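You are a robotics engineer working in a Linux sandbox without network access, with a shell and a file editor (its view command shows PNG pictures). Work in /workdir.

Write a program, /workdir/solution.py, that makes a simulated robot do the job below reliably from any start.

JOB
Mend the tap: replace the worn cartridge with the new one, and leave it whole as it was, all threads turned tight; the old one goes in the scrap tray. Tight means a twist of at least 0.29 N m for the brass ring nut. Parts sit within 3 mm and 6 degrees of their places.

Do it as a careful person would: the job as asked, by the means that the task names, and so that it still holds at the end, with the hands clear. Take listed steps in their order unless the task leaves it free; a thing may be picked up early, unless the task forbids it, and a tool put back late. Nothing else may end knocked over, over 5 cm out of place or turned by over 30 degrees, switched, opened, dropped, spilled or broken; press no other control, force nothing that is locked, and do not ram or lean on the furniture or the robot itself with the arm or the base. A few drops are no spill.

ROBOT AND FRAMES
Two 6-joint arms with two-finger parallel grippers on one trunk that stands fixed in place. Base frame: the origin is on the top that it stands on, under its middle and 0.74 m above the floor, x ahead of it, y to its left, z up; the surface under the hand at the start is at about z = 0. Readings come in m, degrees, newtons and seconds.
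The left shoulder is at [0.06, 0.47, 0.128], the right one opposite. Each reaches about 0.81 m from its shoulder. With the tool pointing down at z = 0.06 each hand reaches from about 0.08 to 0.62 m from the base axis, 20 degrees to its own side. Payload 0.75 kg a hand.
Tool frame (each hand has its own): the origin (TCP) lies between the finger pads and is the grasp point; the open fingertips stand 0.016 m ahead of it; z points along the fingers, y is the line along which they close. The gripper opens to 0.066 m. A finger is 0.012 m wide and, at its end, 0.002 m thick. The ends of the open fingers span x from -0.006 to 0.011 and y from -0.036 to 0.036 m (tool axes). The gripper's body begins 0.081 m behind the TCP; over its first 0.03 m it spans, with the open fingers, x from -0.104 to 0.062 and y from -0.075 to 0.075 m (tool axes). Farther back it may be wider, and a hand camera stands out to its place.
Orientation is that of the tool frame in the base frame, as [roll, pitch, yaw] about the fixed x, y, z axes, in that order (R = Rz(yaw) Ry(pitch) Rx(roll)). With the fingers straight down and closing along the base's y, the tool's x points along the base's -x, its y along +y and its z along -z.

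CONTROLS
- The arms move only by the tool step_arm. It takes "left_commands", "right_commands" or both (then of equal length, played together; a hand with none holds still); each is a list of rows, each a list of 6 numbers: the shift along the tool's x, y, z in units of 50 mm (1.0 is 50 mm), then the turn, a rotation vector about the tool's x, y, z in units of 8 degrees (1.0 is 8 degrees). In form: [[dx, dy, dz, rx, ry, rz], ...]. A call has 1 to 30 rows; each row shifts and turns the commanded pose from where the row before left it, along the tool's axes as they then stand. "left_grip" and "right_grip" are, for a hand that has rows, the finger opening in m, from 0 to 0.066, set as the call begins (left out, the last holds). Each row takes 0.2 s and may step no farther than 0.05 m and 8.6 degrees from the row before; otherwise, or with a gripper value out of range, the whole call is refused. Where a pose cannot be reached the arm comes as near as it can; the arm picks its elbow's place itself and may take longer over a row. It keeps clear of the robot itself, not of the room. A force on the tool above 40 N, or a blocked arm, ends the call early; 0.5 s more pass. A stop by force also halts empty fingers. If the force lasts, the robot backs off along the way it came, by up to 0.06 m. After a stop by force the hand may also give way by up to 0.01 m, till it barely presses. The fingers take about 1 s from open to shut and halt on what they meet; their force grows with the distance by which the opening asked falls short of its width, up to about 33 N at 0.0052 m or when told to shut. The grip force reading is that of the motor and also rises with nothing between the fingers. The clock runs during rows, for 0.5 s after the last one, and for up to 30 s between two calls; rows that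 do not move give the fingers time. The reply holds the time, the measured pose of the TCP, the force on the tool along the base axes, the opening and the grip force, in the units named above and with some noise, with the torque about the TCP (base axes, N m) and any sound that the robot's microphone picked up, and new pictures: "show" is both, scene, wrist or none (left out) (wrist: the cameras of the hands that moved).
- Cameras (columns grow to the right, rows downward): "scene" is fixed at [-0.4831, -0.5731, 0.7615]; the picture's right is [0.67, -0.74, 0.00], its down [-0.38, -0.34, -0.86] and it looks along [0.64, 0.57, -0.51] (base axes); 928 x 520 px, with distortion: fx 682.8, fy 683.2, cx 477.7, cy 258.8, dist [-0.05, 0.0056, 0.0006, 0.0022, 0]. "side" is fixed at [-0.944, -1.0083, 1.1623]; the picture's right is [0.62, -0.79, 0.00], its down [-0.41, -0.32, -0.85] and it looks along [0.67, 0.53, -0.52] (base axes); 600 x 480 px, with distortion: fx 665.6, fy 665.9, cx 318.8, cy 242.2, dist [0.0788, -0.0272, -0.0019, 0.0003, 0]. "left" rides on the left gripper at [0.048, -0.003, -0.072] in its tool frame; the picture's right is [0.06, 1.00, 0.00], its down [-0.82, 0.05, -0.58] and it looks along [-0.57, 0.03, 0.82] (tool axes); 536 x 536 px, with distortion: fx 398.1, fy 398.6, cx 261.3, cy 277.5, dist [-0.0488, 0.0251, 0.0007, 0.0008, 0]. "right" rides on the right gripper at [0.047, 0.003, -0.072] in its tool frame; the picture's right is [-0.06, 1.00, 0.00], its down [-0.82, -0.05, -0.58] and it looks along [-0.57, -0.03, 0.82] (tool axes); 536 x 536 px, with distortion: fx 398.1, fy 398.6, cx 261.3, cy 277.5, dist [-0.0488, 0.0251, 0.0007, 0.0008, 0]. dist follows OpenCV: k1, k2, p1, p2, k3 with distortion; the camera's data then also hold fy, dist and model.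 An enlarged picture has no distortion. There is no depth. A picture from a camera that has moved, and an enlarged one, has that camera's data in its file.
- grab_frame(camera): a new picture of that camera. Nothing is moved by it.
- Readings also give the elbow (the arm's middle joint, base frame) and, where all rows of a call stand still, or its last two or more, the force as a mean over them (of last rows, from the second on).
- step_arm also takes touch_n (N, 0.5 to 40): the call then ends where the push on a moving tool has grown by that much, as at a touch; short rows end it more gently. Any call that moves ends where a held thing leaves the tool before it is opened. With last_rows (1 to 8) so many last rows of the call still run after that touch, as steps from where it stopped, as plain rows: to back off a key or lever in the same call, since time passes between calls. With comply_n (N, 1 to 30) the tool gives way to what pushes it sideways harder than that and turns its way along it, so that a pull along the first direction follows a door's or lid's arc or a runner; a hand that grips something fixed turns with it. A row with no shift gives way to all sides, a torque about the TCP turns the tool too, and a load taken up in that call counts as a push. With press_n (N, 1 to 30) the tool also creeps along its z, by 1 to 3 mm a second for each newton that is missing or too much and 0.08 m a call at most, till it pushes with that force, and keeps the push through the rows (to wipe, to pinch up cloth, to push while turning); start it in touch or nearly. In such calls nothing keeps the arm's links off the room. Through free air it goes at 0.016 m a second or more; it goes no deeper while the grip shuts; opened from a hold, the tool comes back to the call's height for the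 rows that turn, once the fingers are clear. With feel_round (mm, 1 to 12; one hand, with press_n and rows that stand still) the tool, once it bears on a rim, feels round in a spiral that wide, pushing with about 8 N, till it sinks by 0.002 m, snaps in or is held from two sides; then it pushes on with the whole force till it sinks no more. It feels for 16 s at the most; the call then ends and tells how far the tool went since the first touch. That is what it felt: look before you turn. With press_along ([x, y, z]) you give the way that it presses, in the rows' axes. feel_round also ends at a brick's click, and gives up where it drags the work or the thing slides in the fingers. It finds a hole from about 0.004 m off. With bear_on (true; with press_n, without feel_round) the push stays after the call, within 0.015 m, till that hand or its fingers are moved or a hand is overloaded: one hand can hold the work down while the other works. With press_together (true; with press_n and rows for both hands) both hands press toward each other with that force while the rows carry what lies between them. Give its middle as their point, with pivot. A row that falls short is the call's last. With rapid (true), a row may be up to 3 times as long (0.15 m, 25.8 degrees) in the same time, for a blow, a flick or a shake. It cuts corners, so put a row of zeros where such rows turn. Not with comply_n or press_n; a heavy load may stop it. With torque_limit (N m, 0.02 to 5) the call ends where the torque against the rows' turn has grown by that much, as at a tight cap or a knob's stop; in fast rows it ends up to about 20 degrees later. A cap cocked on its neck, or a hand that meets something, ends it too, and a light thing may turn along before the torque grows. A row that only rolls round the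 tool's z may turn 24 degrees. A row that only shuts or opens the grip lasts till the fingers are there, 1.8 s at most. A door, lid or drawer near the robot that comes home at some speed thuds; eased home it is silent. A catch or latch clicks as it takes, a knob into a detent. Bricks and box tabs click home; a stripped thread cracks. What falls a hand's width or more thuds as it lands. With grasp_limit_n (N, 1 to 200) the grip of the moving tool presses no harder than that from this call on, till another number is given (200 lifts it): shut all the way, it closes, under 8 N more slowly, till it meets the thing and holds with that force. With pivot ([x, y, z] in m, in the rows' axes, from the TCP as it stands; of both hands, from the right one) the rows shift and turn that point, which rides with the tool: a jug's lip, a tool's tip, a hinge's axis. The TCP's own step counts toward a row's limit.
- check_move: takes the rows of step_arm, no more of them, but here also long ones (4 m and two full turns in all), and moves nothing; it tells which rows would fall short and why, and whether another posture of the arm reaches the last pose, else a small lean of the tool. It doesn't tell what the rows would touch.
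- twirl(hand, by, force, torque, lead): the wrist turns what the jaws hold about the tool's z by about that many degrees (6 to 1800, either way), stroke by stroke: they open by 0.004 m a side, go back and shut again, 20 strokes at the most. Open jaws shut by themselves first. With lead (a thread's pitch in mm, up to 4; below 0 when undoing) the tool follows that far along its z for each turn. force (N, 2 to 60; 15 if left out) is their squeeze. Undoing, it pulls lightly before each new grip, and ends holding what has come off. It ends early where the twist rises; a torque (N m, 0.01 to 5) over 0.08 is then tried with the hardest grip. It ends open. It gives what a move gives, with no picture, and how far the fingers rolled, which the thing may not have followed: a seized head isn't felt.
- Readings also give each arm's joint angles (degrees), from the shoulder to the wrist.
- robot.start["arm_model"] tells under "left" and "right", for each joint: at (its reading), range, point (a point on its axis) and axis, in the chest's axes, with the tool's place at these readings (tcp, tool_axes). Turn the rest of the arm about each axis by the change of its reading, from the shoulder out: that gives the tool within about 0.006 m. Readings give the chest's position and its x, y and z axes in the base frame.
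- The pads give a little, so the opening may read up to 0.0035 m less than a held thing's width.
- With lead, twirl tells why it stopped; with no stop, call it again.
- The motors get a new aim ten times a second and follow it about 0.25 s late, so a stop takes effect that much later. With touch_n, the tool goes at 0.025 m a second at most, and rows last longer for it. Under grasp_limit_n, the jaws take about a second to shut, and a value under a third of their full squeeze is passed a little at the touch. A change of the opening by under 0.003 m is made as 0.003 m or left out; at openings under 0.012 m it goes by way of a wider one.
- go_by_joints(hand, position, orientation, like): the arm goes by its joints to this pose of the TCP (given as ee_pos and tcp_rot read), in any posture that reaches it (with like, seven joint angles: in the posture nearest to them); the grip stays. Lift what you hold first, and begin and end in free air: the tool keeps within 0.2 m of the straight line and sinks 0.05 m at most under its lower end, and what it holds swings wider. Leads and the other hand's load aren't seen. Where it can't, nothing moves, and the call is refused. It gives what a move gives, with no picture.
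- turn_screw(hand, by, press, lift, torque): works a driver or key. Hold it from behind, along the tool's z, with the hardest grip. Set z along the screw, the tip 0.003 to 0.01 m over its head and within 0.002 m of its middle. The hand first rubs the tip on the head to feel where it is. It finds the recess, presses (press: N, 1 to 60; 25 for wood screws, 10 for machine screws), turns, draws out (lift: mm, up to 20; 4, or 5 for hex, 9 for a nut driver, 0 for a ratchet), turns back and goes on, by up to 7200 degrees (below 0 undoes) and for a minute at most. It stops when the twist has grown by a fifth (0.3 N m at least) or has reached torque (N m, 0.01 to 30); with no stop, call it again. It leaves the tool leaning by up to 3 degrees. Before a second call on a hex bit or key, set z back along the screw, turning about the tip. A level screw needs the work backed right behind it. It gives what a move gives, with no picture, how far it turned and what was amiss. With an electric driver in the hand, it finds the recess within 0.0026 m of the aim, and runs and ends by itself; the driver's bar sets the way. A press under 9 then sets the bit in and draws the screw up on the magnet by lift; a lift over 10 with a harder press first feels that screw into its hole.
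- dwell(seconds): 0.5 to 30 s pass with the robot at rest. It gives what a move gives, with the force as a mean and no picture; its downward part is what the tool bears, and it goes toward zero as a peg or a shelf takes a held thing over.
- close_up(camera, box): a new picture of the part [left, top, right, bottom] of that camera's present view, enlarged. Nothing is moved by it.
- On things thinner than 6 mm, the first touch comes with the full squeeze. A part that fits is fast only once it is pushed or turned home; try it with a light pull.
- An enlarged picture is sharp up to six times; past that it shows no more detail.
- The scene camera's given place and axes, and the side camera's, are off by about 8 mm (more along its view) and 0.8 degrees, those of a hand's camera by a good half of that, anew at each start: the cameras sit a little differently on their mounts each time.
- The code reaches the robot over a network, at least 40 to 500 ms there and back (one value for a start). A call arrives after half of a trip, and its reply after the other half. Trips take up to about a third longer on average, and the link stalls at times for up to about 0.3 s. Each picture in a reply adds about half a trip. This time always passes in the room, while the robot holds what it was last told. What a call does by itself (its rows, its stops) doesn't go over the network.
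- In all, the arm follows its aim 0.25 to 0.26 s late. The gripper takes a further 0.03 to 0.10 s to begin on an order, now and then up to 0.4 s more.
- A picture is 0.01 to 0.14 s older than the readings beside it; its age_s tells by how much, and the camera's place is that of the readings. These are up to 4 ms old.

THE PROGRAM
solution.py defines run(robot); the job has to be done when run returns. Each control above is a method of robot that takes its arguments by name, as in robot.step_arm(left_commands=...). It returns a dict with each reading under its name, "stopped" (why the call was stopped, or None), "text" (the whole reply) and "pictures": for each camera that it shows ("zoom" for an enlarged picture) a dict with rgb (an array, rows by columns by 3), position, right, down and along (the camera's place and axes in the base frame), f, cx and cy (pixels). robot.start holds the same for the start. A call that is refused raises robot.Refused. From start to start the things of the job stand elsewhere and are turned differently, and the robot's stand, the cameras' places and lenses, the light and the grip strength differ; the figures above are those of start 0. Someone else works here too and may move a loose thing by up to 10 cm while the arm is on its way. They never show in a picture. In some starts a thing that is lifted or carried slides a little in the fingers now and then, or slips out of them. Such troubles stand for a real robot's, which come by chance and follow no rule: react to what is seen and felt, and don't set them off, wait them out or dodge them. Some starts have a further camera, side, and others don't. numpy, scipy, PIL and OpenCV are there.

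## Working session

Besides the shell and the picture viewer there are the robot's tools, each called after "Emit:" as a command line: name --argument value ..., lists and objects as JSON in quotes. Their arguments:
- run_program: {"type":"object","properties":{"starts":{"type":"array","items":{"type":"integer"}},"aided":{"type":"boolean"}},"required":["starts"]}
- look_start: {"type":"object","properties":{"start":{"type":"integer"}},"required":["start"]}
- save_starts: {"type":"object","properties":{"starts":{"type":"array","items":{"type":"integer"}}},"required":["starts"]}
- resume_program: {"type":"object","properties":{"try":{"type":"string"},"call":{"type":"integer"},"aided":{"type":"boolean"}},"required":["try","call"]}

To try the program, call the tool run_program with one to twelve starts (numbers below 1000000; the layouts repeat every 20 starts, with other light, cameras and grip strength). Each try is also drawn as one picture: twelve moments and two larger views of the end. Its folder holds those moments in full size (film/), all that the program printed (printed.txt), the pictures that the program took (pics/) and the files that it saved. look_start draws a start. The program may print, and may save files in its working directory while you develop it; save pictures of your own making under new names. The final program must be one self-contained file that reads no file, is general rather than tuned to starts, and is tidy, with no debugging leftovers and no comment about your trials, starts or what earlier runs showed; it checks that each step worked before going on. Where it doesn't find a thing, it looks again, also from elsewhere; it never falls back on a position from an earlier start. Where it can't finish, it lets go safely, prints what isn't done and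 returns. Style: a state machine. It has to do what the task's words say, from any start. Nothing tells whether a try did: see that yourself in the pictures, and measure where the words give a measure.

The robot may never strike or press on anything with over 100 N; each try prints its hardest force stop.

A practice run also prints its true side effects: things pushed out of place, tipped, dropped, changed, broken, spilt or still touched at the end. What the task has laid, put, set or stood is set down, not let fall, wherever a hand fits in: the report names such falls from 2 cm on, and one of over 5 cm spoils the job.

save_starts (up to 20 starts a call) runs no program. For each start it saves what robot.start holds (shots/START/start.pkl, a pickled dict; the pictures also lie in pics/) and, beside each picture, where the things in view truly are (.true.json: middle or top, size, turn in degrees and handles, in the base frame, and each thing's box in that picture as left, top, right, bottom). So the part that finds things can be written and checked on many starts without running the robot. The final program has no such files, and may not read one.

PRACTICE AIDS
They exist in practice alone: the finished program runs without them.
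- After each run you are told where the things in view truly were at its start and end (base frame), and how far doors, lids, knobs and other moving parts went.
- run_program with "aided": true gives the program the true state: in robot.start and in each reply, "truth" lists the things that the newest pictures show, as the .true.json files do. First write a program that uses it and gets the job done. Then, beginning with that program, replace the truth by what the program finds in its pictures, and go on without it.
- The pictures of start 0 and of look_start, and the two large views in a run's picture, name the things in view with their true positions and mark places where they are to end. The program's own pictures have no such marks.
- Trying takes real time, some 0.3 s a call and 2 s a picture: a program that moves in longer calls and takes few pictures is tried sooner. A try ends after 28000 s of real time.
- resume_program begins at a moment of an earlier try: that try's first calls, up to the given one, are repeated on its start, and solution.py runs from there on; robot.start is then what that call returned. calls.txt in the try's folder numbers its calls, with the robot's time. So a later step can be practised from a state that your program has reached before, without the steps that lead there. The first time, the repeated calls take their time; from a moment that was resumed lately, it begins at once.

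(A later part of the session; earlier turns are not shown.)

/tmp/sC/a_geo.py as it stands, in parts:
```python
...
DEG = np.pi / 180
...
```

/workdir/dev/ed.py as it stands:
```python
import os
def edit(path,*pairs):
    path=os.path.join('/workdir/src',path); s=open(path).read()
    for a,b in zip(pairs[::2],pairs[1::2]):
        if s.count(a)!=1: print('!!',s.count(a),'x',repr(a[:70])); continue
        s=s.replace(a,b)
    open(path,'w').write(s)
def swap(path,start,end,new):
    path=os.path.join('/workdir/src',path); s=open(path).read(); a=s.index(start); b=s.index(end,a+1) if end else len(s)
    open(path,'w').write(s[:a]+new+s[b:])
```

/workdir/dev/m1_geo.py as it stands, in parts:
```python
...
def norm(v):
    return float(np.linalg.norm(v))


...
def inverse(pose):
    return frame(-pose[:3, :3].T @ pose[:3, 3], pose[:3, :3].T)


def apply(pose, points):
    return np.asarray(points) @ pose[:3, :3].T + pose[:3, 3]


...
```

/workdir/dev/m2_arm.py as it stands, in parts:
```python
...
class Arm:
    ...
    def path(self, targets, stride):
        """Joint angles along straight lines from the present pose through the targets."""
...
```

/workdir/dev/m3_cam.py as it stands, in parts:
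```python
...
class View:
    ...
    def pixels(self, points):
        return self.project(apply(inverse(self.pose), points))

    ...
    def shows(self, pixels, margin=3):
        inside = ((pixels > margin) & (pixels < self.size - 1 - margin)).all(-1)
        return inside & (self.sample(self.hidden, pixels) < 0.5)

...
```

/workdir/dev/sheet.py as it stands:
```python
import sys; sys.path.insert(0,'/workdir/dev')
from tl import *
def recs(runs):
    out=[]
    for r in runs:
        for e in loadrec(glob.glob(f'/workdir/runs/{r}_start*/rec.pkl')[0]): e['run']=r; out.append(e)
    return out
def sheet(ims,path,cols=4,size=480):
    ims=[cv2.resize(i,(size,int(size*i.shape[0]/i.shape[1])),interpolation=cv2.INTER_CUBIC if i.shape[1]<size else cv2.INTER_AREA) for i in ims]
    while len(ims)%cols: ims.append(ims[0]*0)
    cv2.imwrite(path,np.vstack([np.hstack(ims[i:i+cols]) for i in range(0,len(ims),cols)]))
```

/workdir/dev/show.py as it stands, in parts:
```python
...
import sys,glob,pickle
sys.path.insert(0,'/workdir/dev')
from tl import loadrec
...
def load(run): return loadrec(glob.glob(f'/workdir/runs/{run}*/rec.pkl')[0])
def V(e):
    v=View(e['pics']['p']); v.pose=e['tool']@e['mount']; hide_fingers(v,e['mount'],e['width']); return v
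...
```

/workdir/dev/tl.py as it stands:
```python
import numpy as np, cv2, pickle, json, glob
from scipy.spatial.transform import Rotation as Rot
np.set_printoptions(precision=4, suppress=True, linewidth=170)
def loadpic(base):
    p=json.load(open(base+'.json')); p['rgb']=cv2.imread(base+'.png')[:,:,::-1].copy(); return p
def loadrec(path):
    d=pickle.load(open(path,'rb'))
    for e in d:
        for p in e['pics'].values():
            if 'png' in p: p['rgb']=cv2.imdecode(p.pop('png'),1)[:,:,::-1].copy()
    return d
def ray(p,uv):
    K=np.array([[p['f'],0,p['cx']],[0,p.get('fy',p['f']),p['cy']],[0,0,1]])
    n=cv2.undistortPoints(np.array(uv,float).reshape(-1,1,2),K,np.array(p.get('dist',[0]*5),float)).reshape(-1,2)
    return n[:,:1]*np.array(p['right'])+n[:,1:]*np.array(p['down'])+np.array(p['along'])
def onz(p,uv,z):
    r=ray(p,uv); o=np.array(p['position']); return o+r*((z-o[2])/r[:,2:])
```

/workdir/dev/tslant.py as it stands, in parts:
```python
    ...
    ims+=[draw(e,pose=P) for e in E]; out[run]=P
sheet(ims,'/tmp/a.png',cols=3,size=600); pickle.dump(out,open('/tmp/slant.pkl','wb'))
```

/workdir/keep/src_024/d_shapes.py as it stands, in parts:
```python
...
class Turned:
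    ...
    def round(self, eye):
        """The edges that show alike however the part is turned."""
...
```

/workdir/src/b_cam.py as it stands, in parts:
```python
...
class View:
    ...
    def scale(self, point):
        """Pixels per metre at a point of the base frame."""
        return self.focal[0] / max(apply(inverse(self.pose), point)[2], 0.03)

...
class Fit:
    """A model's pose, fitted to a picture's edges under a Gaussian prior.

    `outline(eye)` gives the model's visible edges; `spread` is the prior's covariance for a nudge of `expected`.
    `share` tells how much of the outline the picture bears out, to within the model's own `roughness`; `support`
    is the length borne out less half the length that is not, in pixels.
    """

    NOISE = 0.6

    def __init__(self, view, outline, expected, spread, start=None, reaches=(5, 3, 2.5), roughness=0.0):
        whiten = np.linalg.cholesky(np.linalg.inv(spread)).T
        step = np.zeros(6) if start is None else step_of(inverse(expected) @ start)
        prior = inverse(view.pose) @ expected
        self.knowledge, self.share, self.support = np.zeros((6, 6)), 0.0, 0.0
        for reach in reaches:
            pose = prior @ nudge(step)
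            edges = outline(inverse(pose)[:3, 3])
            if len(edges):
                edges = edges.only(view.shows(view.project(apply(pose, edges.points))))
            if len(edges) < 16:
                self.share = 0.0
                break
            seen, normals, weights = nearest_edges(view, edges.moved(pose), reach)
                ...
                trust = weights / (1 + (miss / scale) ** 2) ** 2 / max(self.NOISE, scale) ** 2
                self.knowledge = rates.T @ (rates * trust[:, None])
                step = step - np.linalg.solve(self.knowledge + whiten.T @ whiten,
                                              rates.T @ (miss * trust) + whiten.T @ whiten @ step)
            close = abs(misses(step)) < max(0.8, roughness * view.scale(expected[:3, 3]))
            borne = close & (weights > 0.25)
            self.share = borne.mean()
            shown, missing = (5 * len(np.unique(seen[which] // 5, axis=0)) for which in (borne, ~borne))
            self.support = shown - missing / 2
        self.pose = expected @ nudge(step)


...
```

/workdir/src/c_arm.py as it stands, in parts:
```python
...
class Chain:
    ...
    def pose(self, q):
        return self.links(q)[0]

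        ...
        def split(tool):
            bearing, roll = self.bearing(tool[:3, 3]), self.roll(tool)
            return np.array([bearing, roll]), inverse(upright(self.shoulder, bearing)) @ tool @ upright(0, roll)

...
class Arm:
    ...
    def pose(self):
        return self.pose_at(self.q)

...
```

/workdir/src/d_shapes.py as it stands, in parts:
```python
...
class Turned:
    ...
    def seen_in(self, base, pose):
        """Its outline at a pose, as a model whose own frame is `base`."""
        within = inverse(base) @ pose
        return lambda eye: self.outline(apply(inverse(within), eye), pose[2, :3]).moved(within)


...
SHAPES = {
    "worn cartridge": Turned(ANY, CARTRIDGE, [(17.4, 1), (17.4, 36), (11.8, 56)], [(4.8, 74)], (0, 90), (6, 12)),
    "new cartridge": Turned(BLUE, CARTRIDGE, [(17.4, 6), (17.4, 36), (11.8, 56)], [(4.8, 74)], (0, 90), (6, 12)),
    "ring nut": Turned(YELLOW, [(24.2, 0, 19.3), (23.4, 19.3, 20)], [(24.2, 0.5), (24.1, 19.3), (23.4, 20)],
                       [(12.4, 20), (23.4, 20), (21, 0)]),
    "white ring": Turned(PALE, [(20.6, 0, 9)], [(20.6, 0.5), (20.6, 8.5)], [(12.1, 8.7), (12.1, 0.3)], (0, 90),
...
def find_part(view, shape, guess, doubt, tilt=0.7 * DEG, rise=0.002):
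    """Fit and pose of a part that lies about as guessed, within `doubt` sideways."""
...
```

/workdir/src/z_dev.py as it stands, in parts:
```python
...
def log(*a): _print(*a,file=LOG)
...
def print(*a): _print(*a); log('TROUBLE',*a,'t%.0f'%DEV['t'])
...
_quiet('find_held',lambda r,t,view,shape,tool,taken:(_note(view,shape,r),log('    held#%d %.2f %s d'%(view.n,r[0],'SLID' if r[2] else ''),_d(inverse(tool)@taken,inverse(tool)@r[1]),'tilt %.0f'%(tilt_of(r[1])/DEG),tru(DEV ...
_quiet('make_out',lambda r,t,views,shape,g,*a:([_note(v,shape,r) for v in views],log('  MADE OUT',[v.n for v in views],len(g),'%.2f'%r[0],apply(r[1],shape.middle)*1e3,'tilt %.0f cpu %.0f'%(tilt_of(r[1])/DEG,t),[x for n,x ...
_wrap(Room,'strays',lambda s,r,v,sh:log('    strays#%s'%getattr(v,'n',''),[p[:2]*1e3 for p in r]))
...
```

```bash
cd /workdir; cat > /tmp/t4.py <<'E'
import sys,re; sys.path.insert(0,'/workdir/dev')
from show import *
rows=[]
for d in sorted(glob.glob('/workdir/runs/0[45]*_start*/log.txt')):
    L=[l for l in open(d) if 'MADE OUT' in l]; R=None
    for l in L:
        m=re.match(r'\s*MADE OUT \[(.*?)\] (\d+) (\S+) \[(.*?)\] tilt (\d+) cpu \d+ (.*)',l)
        if float(m[3])<0.42: continue
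        R=R or pickle.load(open(d.replace('log.txt','rec.pkl'),'rb'))
        p=np.array(m[4].split(),float); t=re.findall(r'\(\[(.*?)\], (\d+)\)',m[6])
        e=np.linalg.norm(np.array(t[0][0].split(','),float)*1e3-p) if t else -1
        fr=[]
        for n in map(int,m[1].split(',')):
            r=R[n-1]; pic=r['pics']['p']; pic['rgb']=np.zeros((536,536,3),np.uint8); v=V(r); P=r['fits'][-1][0]
            E=SHAPES[r['part']].seen_in(P,P)(apply(inverse(P),v.pose[:3,3])); fr.append(v.shows(v.pixels(apply(P,E.points))).mean())
        rows.append((d.split('/')[-2],r['part'],int(m[2]),float(m[3]),e,np.mean(fr),np.round(fr,2)))
print('false'); [print(' ',*r[:4],'%.0f %.2f'%r[4:6],r[6]) for r in rows if r[4]>30]
T=[r for r in rows if r[4]<=30]; print('true',len(T)); [print(' ',*r[:4],'%.0f %.2f'%r[4:6],r[6]) for r in sorted(T,key=lambda r:r[5])[:10]]
E
python3 /tmp/t4.py
```

```text
false
  041_start227 dome 118 0.46 167 1.00 [1. 1. 1.]
  041_start227 dome 47 0.57 500 1.00 [1. 1. 1.]
  041_start227 dome 47 0.48 166 1.00 [1. 1. 1.]
  041_start227 dome 118 0.45 163 1.00 [1. 1. 1.]
  041_start227 dome 47 0.42 164 1.00 [1. 1. 1.]
  043_start336 worn cartridge 118 0.5 147 1.00 [1. 1. 1.]
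  043_start336 worn cartridge 46 0.42 215 1.00 [1. 1. 1.]
  043_start336 worn cartridge 46 0.47 149 1.00 [1. 1.]
  049_start65 lever 180 0.51 76 1.00 [1.]
  049_start65 lever 180 0.42 515 0.99 [1.   0.97 1.  ]
  049_start66 lever 180 0.42 80 1.00 [1. 1.]
  050_start227 worn cartridge 118 0.45 246 1.00 [1. 1. 1.]
  050_start65 lever 1260 0.6 217 0.95 [1.   1.   0.85]
  050_start65 lever 1260 0.65 150 1.00 [1. 1. 1.]
true 117
  048_start347 lever 180 0.61 6 0.94 [0.81 1.   1.  ]
  050_start65 lever 810 0.82 13 0.97 [0.92 1.   1.  ]
  050_start65 lever 810 0.82 13 0.98 [0.94 1.   1.  ]
  047_start65 lever 180 0.66 6 0.98 [0.95 1.   1.  ]
  049_start316 lever 180 0.64 20 0.98 [1.   0.97]
  049_start89 lever 180 0.68 1 0.99 [0.97 1.   1.  ]
  047_start65 lever 810 0.86 8 0.99 [1.   1.   0.98]
  047_start65 lever 180 0.65 12 1.00 [0.99 1.   1.  ]
  040_start208 new cartridge 46 0.87 5 1.00 [1. 1. 1.]
  041_start222 new cartridge 46 0.85 4 1.00 [1. 1. 1.]
```

```bash
cd /workdir; cat > /tmp/t5.py <<'E'
import sys,re; sys.path.insert(0,'/workdir/dev')
from show import *
rows=[]
for d in sorted(glob.glob('/workdir/runs/0[345]*_start*/log.txt')):
    if d.split('/')[-2]<'034': continue
    L=[l for l in open(d) if 'MADE OUT' in l]; R=None
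    for l in L:
        m=re.match(r'\s*MADE OUT \[(.*?)\] (\d+) (\S+) \[(.*?)\] tilt (\d+) cpu \d+ (.*)',l)
        if float(m[3])<0.42: continue
        R=R or pickle.load(open(d.replace('log.txt','rec.pkl'),'rb'))
        p=np.array(m[4].split(),float); t=re.findall(r'\(\[(.*?)\], (\d+)\)',m[6])
        e=np.linalg.norm(np.array(t[0][0].split(','),float)*1e3-p) if t else -1
        fr=[]
        for n in map(int,m[1].split(',')):
            r=R[n-1]
            if 'lever' not in r['part']: break
            pic=r['pics']['p']; pic['rgb']=cv2.imdecode(pic['png'],1)[:,:,::-1]; v=V(r); P=r['fits'][-1][0]
            f=find_part(v,SHAPES[r['part']],P,0.003,2*DEG,0.001)[0]; fr.append(f.support/v.scale(P[:3,3])*1e3); del pic['rgb']
        if fr: rows.append((d.split('/')[-2],r['part'],int(m[2]),float(m[3]),e,np.mean(fr),np.round(fr),m[5]))
for r in sorted(rows,key=lambda r:(r[4]>30,r[5])): print('FALSE' if r[4]>30 else 'true ',*r[:4],'err %.0f support %.0f mm'%r[4:6],r[6],'tilt',r[7])
out=pickle.load(open('/tmp/slant.pkl','rb'))
for run,ns in (('049_start65',(138,139)),('049_start316',(38,39))):
    R=load(run); P=out[run]; print(run,[round(find_part(v,SHAPES['lever'],P,0.003,2*DEG,0.001)[0].support/v.scale(P[:3,3])*1e3) for v in (V(R[n-1]) for n in ns)])
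E
python3 /tmp/t5.py
```

```text
true  035_start66 lever 180 0.49 err 12 support 68 mm [68. 61. 75.] tilt 90
true  035_start66 lever 180 0.51 err 14 support 79 mm [ 99.  38. 100.] tilt 90
true  038_start90 lever 180 0.5 err 12 support 79 mm [92. 65. 81.] tilt 90
true  038_start90 lever 180 0.52 err 9 support 81 mm [46. 97. 99.] tilt 89
true  038_start90 lever 180 0.5 err 13 support 81 mm [ 69.  70. 104.] tilt 90
true  047_start65 lever 180 0.65 err 12 support 109 mm [117. 141.  71.] tilt 90
true  035_start66 lever 180 0.62 err 5 support 109 mm [178.  71.  80.] tilt 90
true  035_start66 lever 180 0.54 err 10 support 111 mm [ 83.  81. 169.] tilt 81
true  049_start66 lever 180 0.47 err 16 support 120 mm [150.  91.] tilt 0
true  049_start66 lever 180 0.46 err 16 support 122 mm [130. 114.] tilt 6
true  049_start316 lever 180 0.58 err 15 support 127 mm [131. 131. 119.] tilt 90
true  036_start75 lever 180 0.66 err 6 support 129 mm [182. 139.  68.] tilt 90
true  049_start316 lever 180 0.57 err 14 support 129 mm [ 88. 141. 159.] tilt 90
true  035_start66 lever 180 0.64 err 9 support 134 mm [ 99. 164. 140.] tilt 90
true  038_start90 lever 180 0.68 err 15 support 140 mm [124. 137. 159.] tilt 176
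true  036_start75 lever 180 0.66 err 13 support 146 mm [134. 155. 149.] tilt 176
true  047_start65 lever 180 0.74 err 10 support 161 mm [225. 161.  98.] tilt 90
true  035_start66 lever 180 0.71 err 9 support 178 mm [237. 143. 154.] tilt 176
true  034_start63 lever 180 0.6 err 11 support 186 mm [206. 166.] tilt 0
true  035_start66 lever 180 0.6 err 6 support 188 mm [207. 192. 165.] tilt 0
true  049_start316 lever 180 0.64 err 20 support 190 mm [211. 170.] tilt 153
true  048_start347 lever 180 0.61 err 6 support 191 mm [146. 166. 261.] tilt 0
true  037_start79 lever 810 0.62 err 17 support 201 mm [118. 295. 190.] tilt 4
true  049_start66 lever 180 0.65 err 17 support 216 mm [171. 160. 316.] tilt 0
true  036_start75 lever 180 0.65 err 12 support 221 mm [161. 256. 245.] tilt 0
true  034_start62 lever 810 0.64 err 11 support 222 mm [219. 246. 201.] tilt 6
true  047_start65 lever 180 0.66 err 6 support 224 mm [204. 194. 274.] tilt 0
true  038_start89 lever 180 0.67 err 10 support 225 mm [188. 231. 257.] tilt 0
true  049_start222 lever 180 0.66 err 14 support 225 mm [263. 241. 172.] tilt 0
true  038_start90 lever 180 0.65 err 9 support 229 mm [229. 229. 228.] tilt 0
true  049_start89 lever 180 0.68 err 1 support 245 mm [244. 261. 231.] tilt 0
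true  050_start65 lever 810 0.82 err 13 support 254 mm [247. 262. 254.] tilt 4
true  050_start65 lever 810 0.82 err 13 support 258 mm [258. 263. 253.] tilt 4
true  050_start65 lever 810 0.83 err 16 support 264 mm [256. 257. 280.] tilt 0
true  049_start316 lever 180 0.73 err 8 support 266 mm [236. 292. 271.] tilt 0
true  047_start65 lever 810 0.86 err 8 support 289 mm [270. 284. 313.] tilt 0
FALSE 050_start65 lever 1260 0.65 err 150 support 13 mm [16. 10. 13.] tilt 123
FALSE 049_start65 lever 180 0.42 err 515 support 18 mm [12. 13. 28.] tilt 90
FALSE 050_start65 lever 1260 0.6 err 217 support 21 mm [18.  7. 38.] tilt 72
FALSE 049_start66 lever 180 0.42 err 80 support 55 mm [61. 48.] tilt 176
FALSE 049_start65 lever 180 0.51 err 76 support 116 mm [116.] tilt 176
049_start65 [64, 48]
049_start316 [213, 149]
```

```bash
cd /workdir; PYTHONPATH=/workdir/dev python3 - <<'E'
from ed import *
edit('b_cam.py','''`support`
    is the length borne out less half the length that is not, in pixels.
''','''`support`
    is the length borne out less half the length that is not, in pixels; `length` is the two together, in metres.
''','''        self.knowledge, self.share, self.support = np.zeros((6, 6)), 0.0, 0.0
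''','''        self.knowledge, self.share, self.support, self.length = np.zeros((6, 6)), 0.0, 0.0, 0.0
''','''            self.support = shown - missing / 2
''','''            self.support, self.length = shown - missing / 2, (shown + missing) / view.scale(expected[:3, 3])
''')
E
cat > /tmp/t6.py <<'E'
import sys,re; sys.path.insert(0,'/workdir/dev')
from show import *
rows=[]
for d in sorted(glob.glob('/workdir/runs/0[345]*_start*/log.txt')):
    if d.split('/')[-2]<'034': continue
    L=[l for l in open(d) if 'MADE OUT' in l]; R=None
    for l in L:
        m=re.match(r'\s*MADE OUT \[(.*?)\] (\d+) (\S+) \[(.*?)\] tilt (\d+) cpu \d+ (.*)',l)
        if float(m[3])<0.42: continue
        R=R or pickle.load(open(d.replace('log.txt','rec.pkl'),'rb'))
        p=np.array(m[4].split(),float); t=re.findall(r'\(\[(.*?)\], (\d+)\)',m[6])
        e=np.linalg.norm(np.array(t[0][0].split(','),float)*1e3-p) if t else -1
        fr=[]
        for n in map(int,m[1].split(',')):
            r=R[n-1]; sh=SHAPES[r['part']]
            pic=r['pics']['p']; pic['rgb']=cv2.imdecode(pic['png'],1)[:,:,::-1]; v=V(r); P=r['fits'][-1][0]
            fr.append(find_part(v,sh,P,0.003,2*DEG,0.001)[0].length/sh.radius); del pic['rgb']
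        rows.append((r['part'],e>30,np.mean(fr),float(m[3])))
for part in SHAPES:
    for false in (False,True):
        x=sorted((round(r[2],1),r[3]) for r in rows if r[0]==part and r[1]==false)
        if x: print(part,'FALSE' if false else 'true',len(x),[(float(a),b) for a,b in x[:5]])
E
python3 /tmp/t6.py
```

```text
worn cartridge true 7 [(8.0, 0.8), (8.0, 0.94), (8.8, 0.79), (9.3, 0.71), (9.3, 0.81)]
worn cartridge FALSE 4 [(8.8, 0.42), (10.6, 0.47), (11.0, 0.5), (11.4, 0.45)]
new cartridge true 90 [(7.4, 0.9), (7.6, 0.89), (7.6, 0.91), (7.7, 0.87), (7.7, 0.87)]
ring nut true 14 [(10.1, 0.68), (11.4, 0.65), (12.7, 0.9), (12.8, 0.66), (13.1, 0.66)]
white ring true 4 [(10.8, 0.86), (10.9, 0.89), (11.3, 0.86), (11.4, 0.87)]
dome true 11 [(7.3, 0.85), (9.6, 0.71), (11.9, 0.48), (13.2, 0.74), (13.3, 0.55)]
dome FALSE 5 [(6.4, 0.57), (12.8, 0.48), (13.1, 0.46), (14.0, 0.45), (14.4, 0.42)]
lever true 36 [(11.8, 0.64), (12.0, 0.52), (12.1, 0.5), (12.3, 0.65), (12.4, 0.74)]
lever FALSE 5 [(4.3, 0.65), (4.9, 0.6), (11.8, 0.42), (13.6, 0.42), (14.5, 0.51)]
button true 29 [(8.9, 0.92), (9.1, 0.84), (9.3, 0.9), (9.4, 0.88), (9.5, 0.85)]
```

```bash
cd /workdir; wc -l src/*.py; cat src/h_scout.py
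```

```text
   157 src/a_geo.py
   323 src/b_cam.py
   310 src/c_arm.py
   327 src/d_shapes.py
    73 src/e_survey.py
   213 src/f_room.py
   222 src/g_plan.py
   211 src/h_scout.py
   599 src/j_job.py
   113 src/z_dev.py
  2548 total
# ---------------------------------------------------------------- looking for things

ANY_ROLL = (0, -45, 45, -90, 90)
# The shares of a part's outline that confirm it where it is expected, make a place worth a try, and settle a search.
SEEN, LIKELY, SURE = 0.35, 0.42, 0.58


class Scout:
    """Both arms in their room, and the searches that they make with their cameras."""

    def __init__(self, robot):
        self.robot = robot
        self.arms = [Arm(robot, hand) for hand in ("left", "right")]
        self.room = Room(self.arms)
        self.arm = None         # the one at work
        self.sights = []        # the pictures of the last look round, with arm and joint angles
        self.survey = self.tray = None

    @property
    def tap(self):
        return self.survey.tap

    @staticmethod
    def lookout(arm, swing):
        """A pose high over the arm's own side, swung toward the table's middle."""
        bearing = -np.sign(arm.chain.shoulder[1]) * swing * DEG
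        return at_height(hand_down(arm.chain.shoulder + 0.24 * toward(bearing), bearing), SAFE_HEIGHT + 0.01)

    def park(self, arm):
        home = self.lookout(arm, 0)
        if norm(arm.pose[:3, 3] - home[:3, 3]) > 0.04:
            self.room.travel(arm, home)

    def use(self, arm):
        """Make this the arm at work, with the other one out of its way."""
        for other in self.arms:
            if other is not arm:
                self.park(other)
        self.arm = arm
        return arm

    def nearest(self, point):
        return min(self.arms, key=lambda arm: norm(arm.chain.shoulder - point))

    def in_reach(self, point):
        return 0.11 < norm((self.nearest(point).chain.shoulder - point)[:2]) < 0.7 and point[0] < self.room.wall

    def outlooks(self, arm, point, distance, back, rolls=ANY_ROLL):
        """The tool poses from which the arm can look at the point, the best first."""
        tools = vantages(arm, point, distance, back, rolls)
        return list(self.room.ranked(arm, tools, OPEN, arm.load, need=0.02, back=0))

    def watcher(self, point, distance):
        """Set an arm to look at a point: the one at work, unless the other can do so much better."""
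        def fitness(arm):
            return len(self.outlooks(arm, point, distance, 0.04)) * (1 + (arm is self.arm)) + (arm is self.arm)

        if not len(self.arm.load):
            self.use(max(self.arms, key=fitness))

    def look_at(self, point, distance, back, rolls=ANY_ROLL):
        """A picture of the point by the arm at work, or None if it has no way to see it."""
        arm = self.arm
        tools = self.outlooks(arm, point, distance, back, rolls)
        tools.sort(key=lambda tool: not self.room.sees((tool @ arm.mount)[:3, 3], point))
        tool = next((tool for tool in tools[:4] if self.room.route(arm, tool, OPEN)), None)
        if tool is None:
            return None
        self.room.travel(arm, tool, OPEN)
        view = arm.look()
        view.hide(apply(arm.pose, arm.load))
        return view

    def look_around(self, point):
        """Pictures of the point from up to three sides."""
        self.watcher(point, 0.15)
        sides = ((80, 55, 105, 135), (0, 25, -25), (-80, -55, -105, -135))
        views = [view for view in (self.look_at(point, 0.15, 0.05, rolls) for rolls in sides) if view]
        if len(views) < 2:
            views.append(self.look_at(point, 0.25, 0.05))
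        return [view for view in views if view]

    def sweep_table(self):
        for arm in self.arms:
            self.park(arm)
        self.sights = [(View(self.robot.grab_frame(camera=name)["pictures"][name]), None, None)
                       for name in ("scene", "side") if name in self.robot.start["pictures"]]
        for arm in self.arms:
            for swing in (0, 30, 60, 90):
                self.room.travel(arm, self.lookout(arm, swing), OPEN)
                self.sights.append((arm.look(), arm, arm.q))
            self.park(arm)

    def views(self, fixed=True):
        """The pictures of the last look round, placed by the calibration as it now stands."""
        for view, arm, q in self.sights:
            if arm:
                view.pose = arm.pose_at(q) @ arm.mount
        return [view for view, arm, _ in self.sights if arm or fixed]

    def glimpses(self, spots, fixed=True):
        """Places within reach at which `spots(view)` finds something in the last look round, the likeliest first."""
        points = [point * [1, 1, 0] for view in self.views(fixed)[::-1] for point in spots(view)
                  if self.in_reach(point)]
        places = []
        for point in sorted(points, key=lambda point: -sum(norm(point - other) < 0.05 for other in points)):
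            if all(norm(point - place) > 0.08 for place in places):
                places.append(point)
        return places

    def tiles(self):
        """Places that cover the table round the arms."""
        points = grid((0.25, 0.08, 0.42, -0.08, 0.58), (0, 0.18, -0.18, 0.36, -0.36, 0.54, -0.54), (0.0,))
        return [point for point in points if self.in_reach(point) and self.room.distances(point + UP * 0.2) > 0]

    @staticmethod
    def trays(view):
        return view.blobs(view.coloured(YELLOW), 0.015, 0.11)

    def seek_tray(self):
        """Look for the tray where it last was, then where its colour shows in a new look round, then all over."""
        def leads():
            if self.tray is not None:
                yield from ((self.tray[:3, 3], rolls) for rolls in ((0, -45, 45), (90, 60), (-90, -60)))
            self.sweep_table()
            yield from ((point, ANY_ROLL) for point in self.glimpses(self.trays)[:4] + self.tiles())

        for point, rolls in leads():
            self.watcher(point, 0.25)
            view = self.look_at(point, 0.25, 0.02, rolls)
            if view:
                score, tray = find_tray(view, upright(point), 0.12)
                if score > 0.55:
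                    self.tray = tray
                    self.room.set_tray(tray)
                    return
        raise Trouble("the scrap tray is not found")

    def strays_near(self, point, shape):
        """The places round a point where something unknown of the shape's size lies, the nearest first."""
        self.watcher(point, 0.24)
        view = self.look_at(point, 0.24, 0.04)
        spots = [spot * [1, 1, 0] for spot in (self.room.strays(view, shape) if view else [point])]
        return sorted((spot for spot in spots if norm(spot - point) < 0.17 and self.in_reach(spot)),
                      key=lambda spot: norm(spot - point))[:3]

    def leads(self, part):
        """Where a part may be, as (point, poses there, doubt, depth, tilt), the likeliest first.

        These are: at and round its last place, lying or propped; wherever a new look round shows something; on the
        tap, in the tray, on the tap's plate; propped at the other places tried; and at last all over the table.
        """
        shape, tried = part.shape, []
        doubt = max(0.018, 0.45 * shape.height) + norm(shape.middle[:2])

        def lying(spot):
            return spot + UP * 0.015, shape.strewn(shape.rests(), spot), doubt, 0.014, 0

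        def propped(spots):
            for spot in spots:
                if self.room.distances(spot + UP * 0.01, limit=0.2) < 2 * doubt + shape.radius:
                    yield spot + UP * 0.02, shape.strewn(shape.slants(), spot), doubt, 0.014, 8 * DEG

        def on_table(points):
            for point in points:
                for spot in self.strays_near(point, shape):
                    if all(norm(spot - other) > 0.02 for other in tried):
                        tried.append(spot)
                        yield lying(spot)

        if part.pose is not None:
            last = apply(part.pose, shape.middle) * [1, 1, 0]
            if shape.lowest(part.pose) < 0.01:
                yield lying(last)
            yield from on_table([last])
        close = len(tried)
        yield from propped(tried[:2])
        self.sweep_table()
        yield from on_table(self.glimpses(lambda view: self.room.strays(view, shape), fixed=False)[:5])
        top = self.tap[:3, 3] + UP * (part.seat + shape.height / 2 + 0.012)
        perches = [frame(top - apply(pose, UP * shape.height / 2)) @ pose for pose in shape.strewn(shape.perches(), 0)]
        yield top, perches, 0.02, 0.02, 4 * DEG
        shelves = [(self.tray[:3, 3] + UP * TRAY_FLOOR, 0.05), (self.tap[:3, 3] + UP * (part.seat + 0.007), 0.025)]
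        shelves += [(corner, 0.035) for corner in apply(self.tap, grid((-0.04, 0.04), (-0.04, 0.04), PLATE[2:]))]
        for point, reach in shelves:
            yield point + UP * 0.01, shape.strewn(shape.rests(), point), reach, 0.02, 0
        yield from propped(tried[close:close + 3])
        for spot in tried[:3]:
            yield spot + UP * 0.02, shape.strewn(shape.rests(), spot + UP * 0.008), doubt, 0.02, 12 * DEG
        yield from on_table(self.tiles())

    def seek(self, part):
        """Find a part, wherever and however it lies; returns its pose. A doubtful place is offered only once."""
        def middle(pose):
            return apply(pose, part.shape.middle)

        self.room.solids.pop(part.name, None)
        doubtful = []
        for point, *guesses in self.leads(part):
            views = self.look_around(point)
            share, pose = make_out(views, part.shape, *guesses) if views else (0.0, None)
            if share > SURE:
                return pose
            if share > LIKELY and all(norm(middle(pose) - middle(other)) > 0.02 for other in part.guesses):
                doubtful.append((share, pose))
        if not doubtful:
            raise Trouble(f"the {part.name} is not found")
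        part.guesses.append(max(doubtful, key=lambda each: each[0])[1])
        return part.guesses[-1]
```

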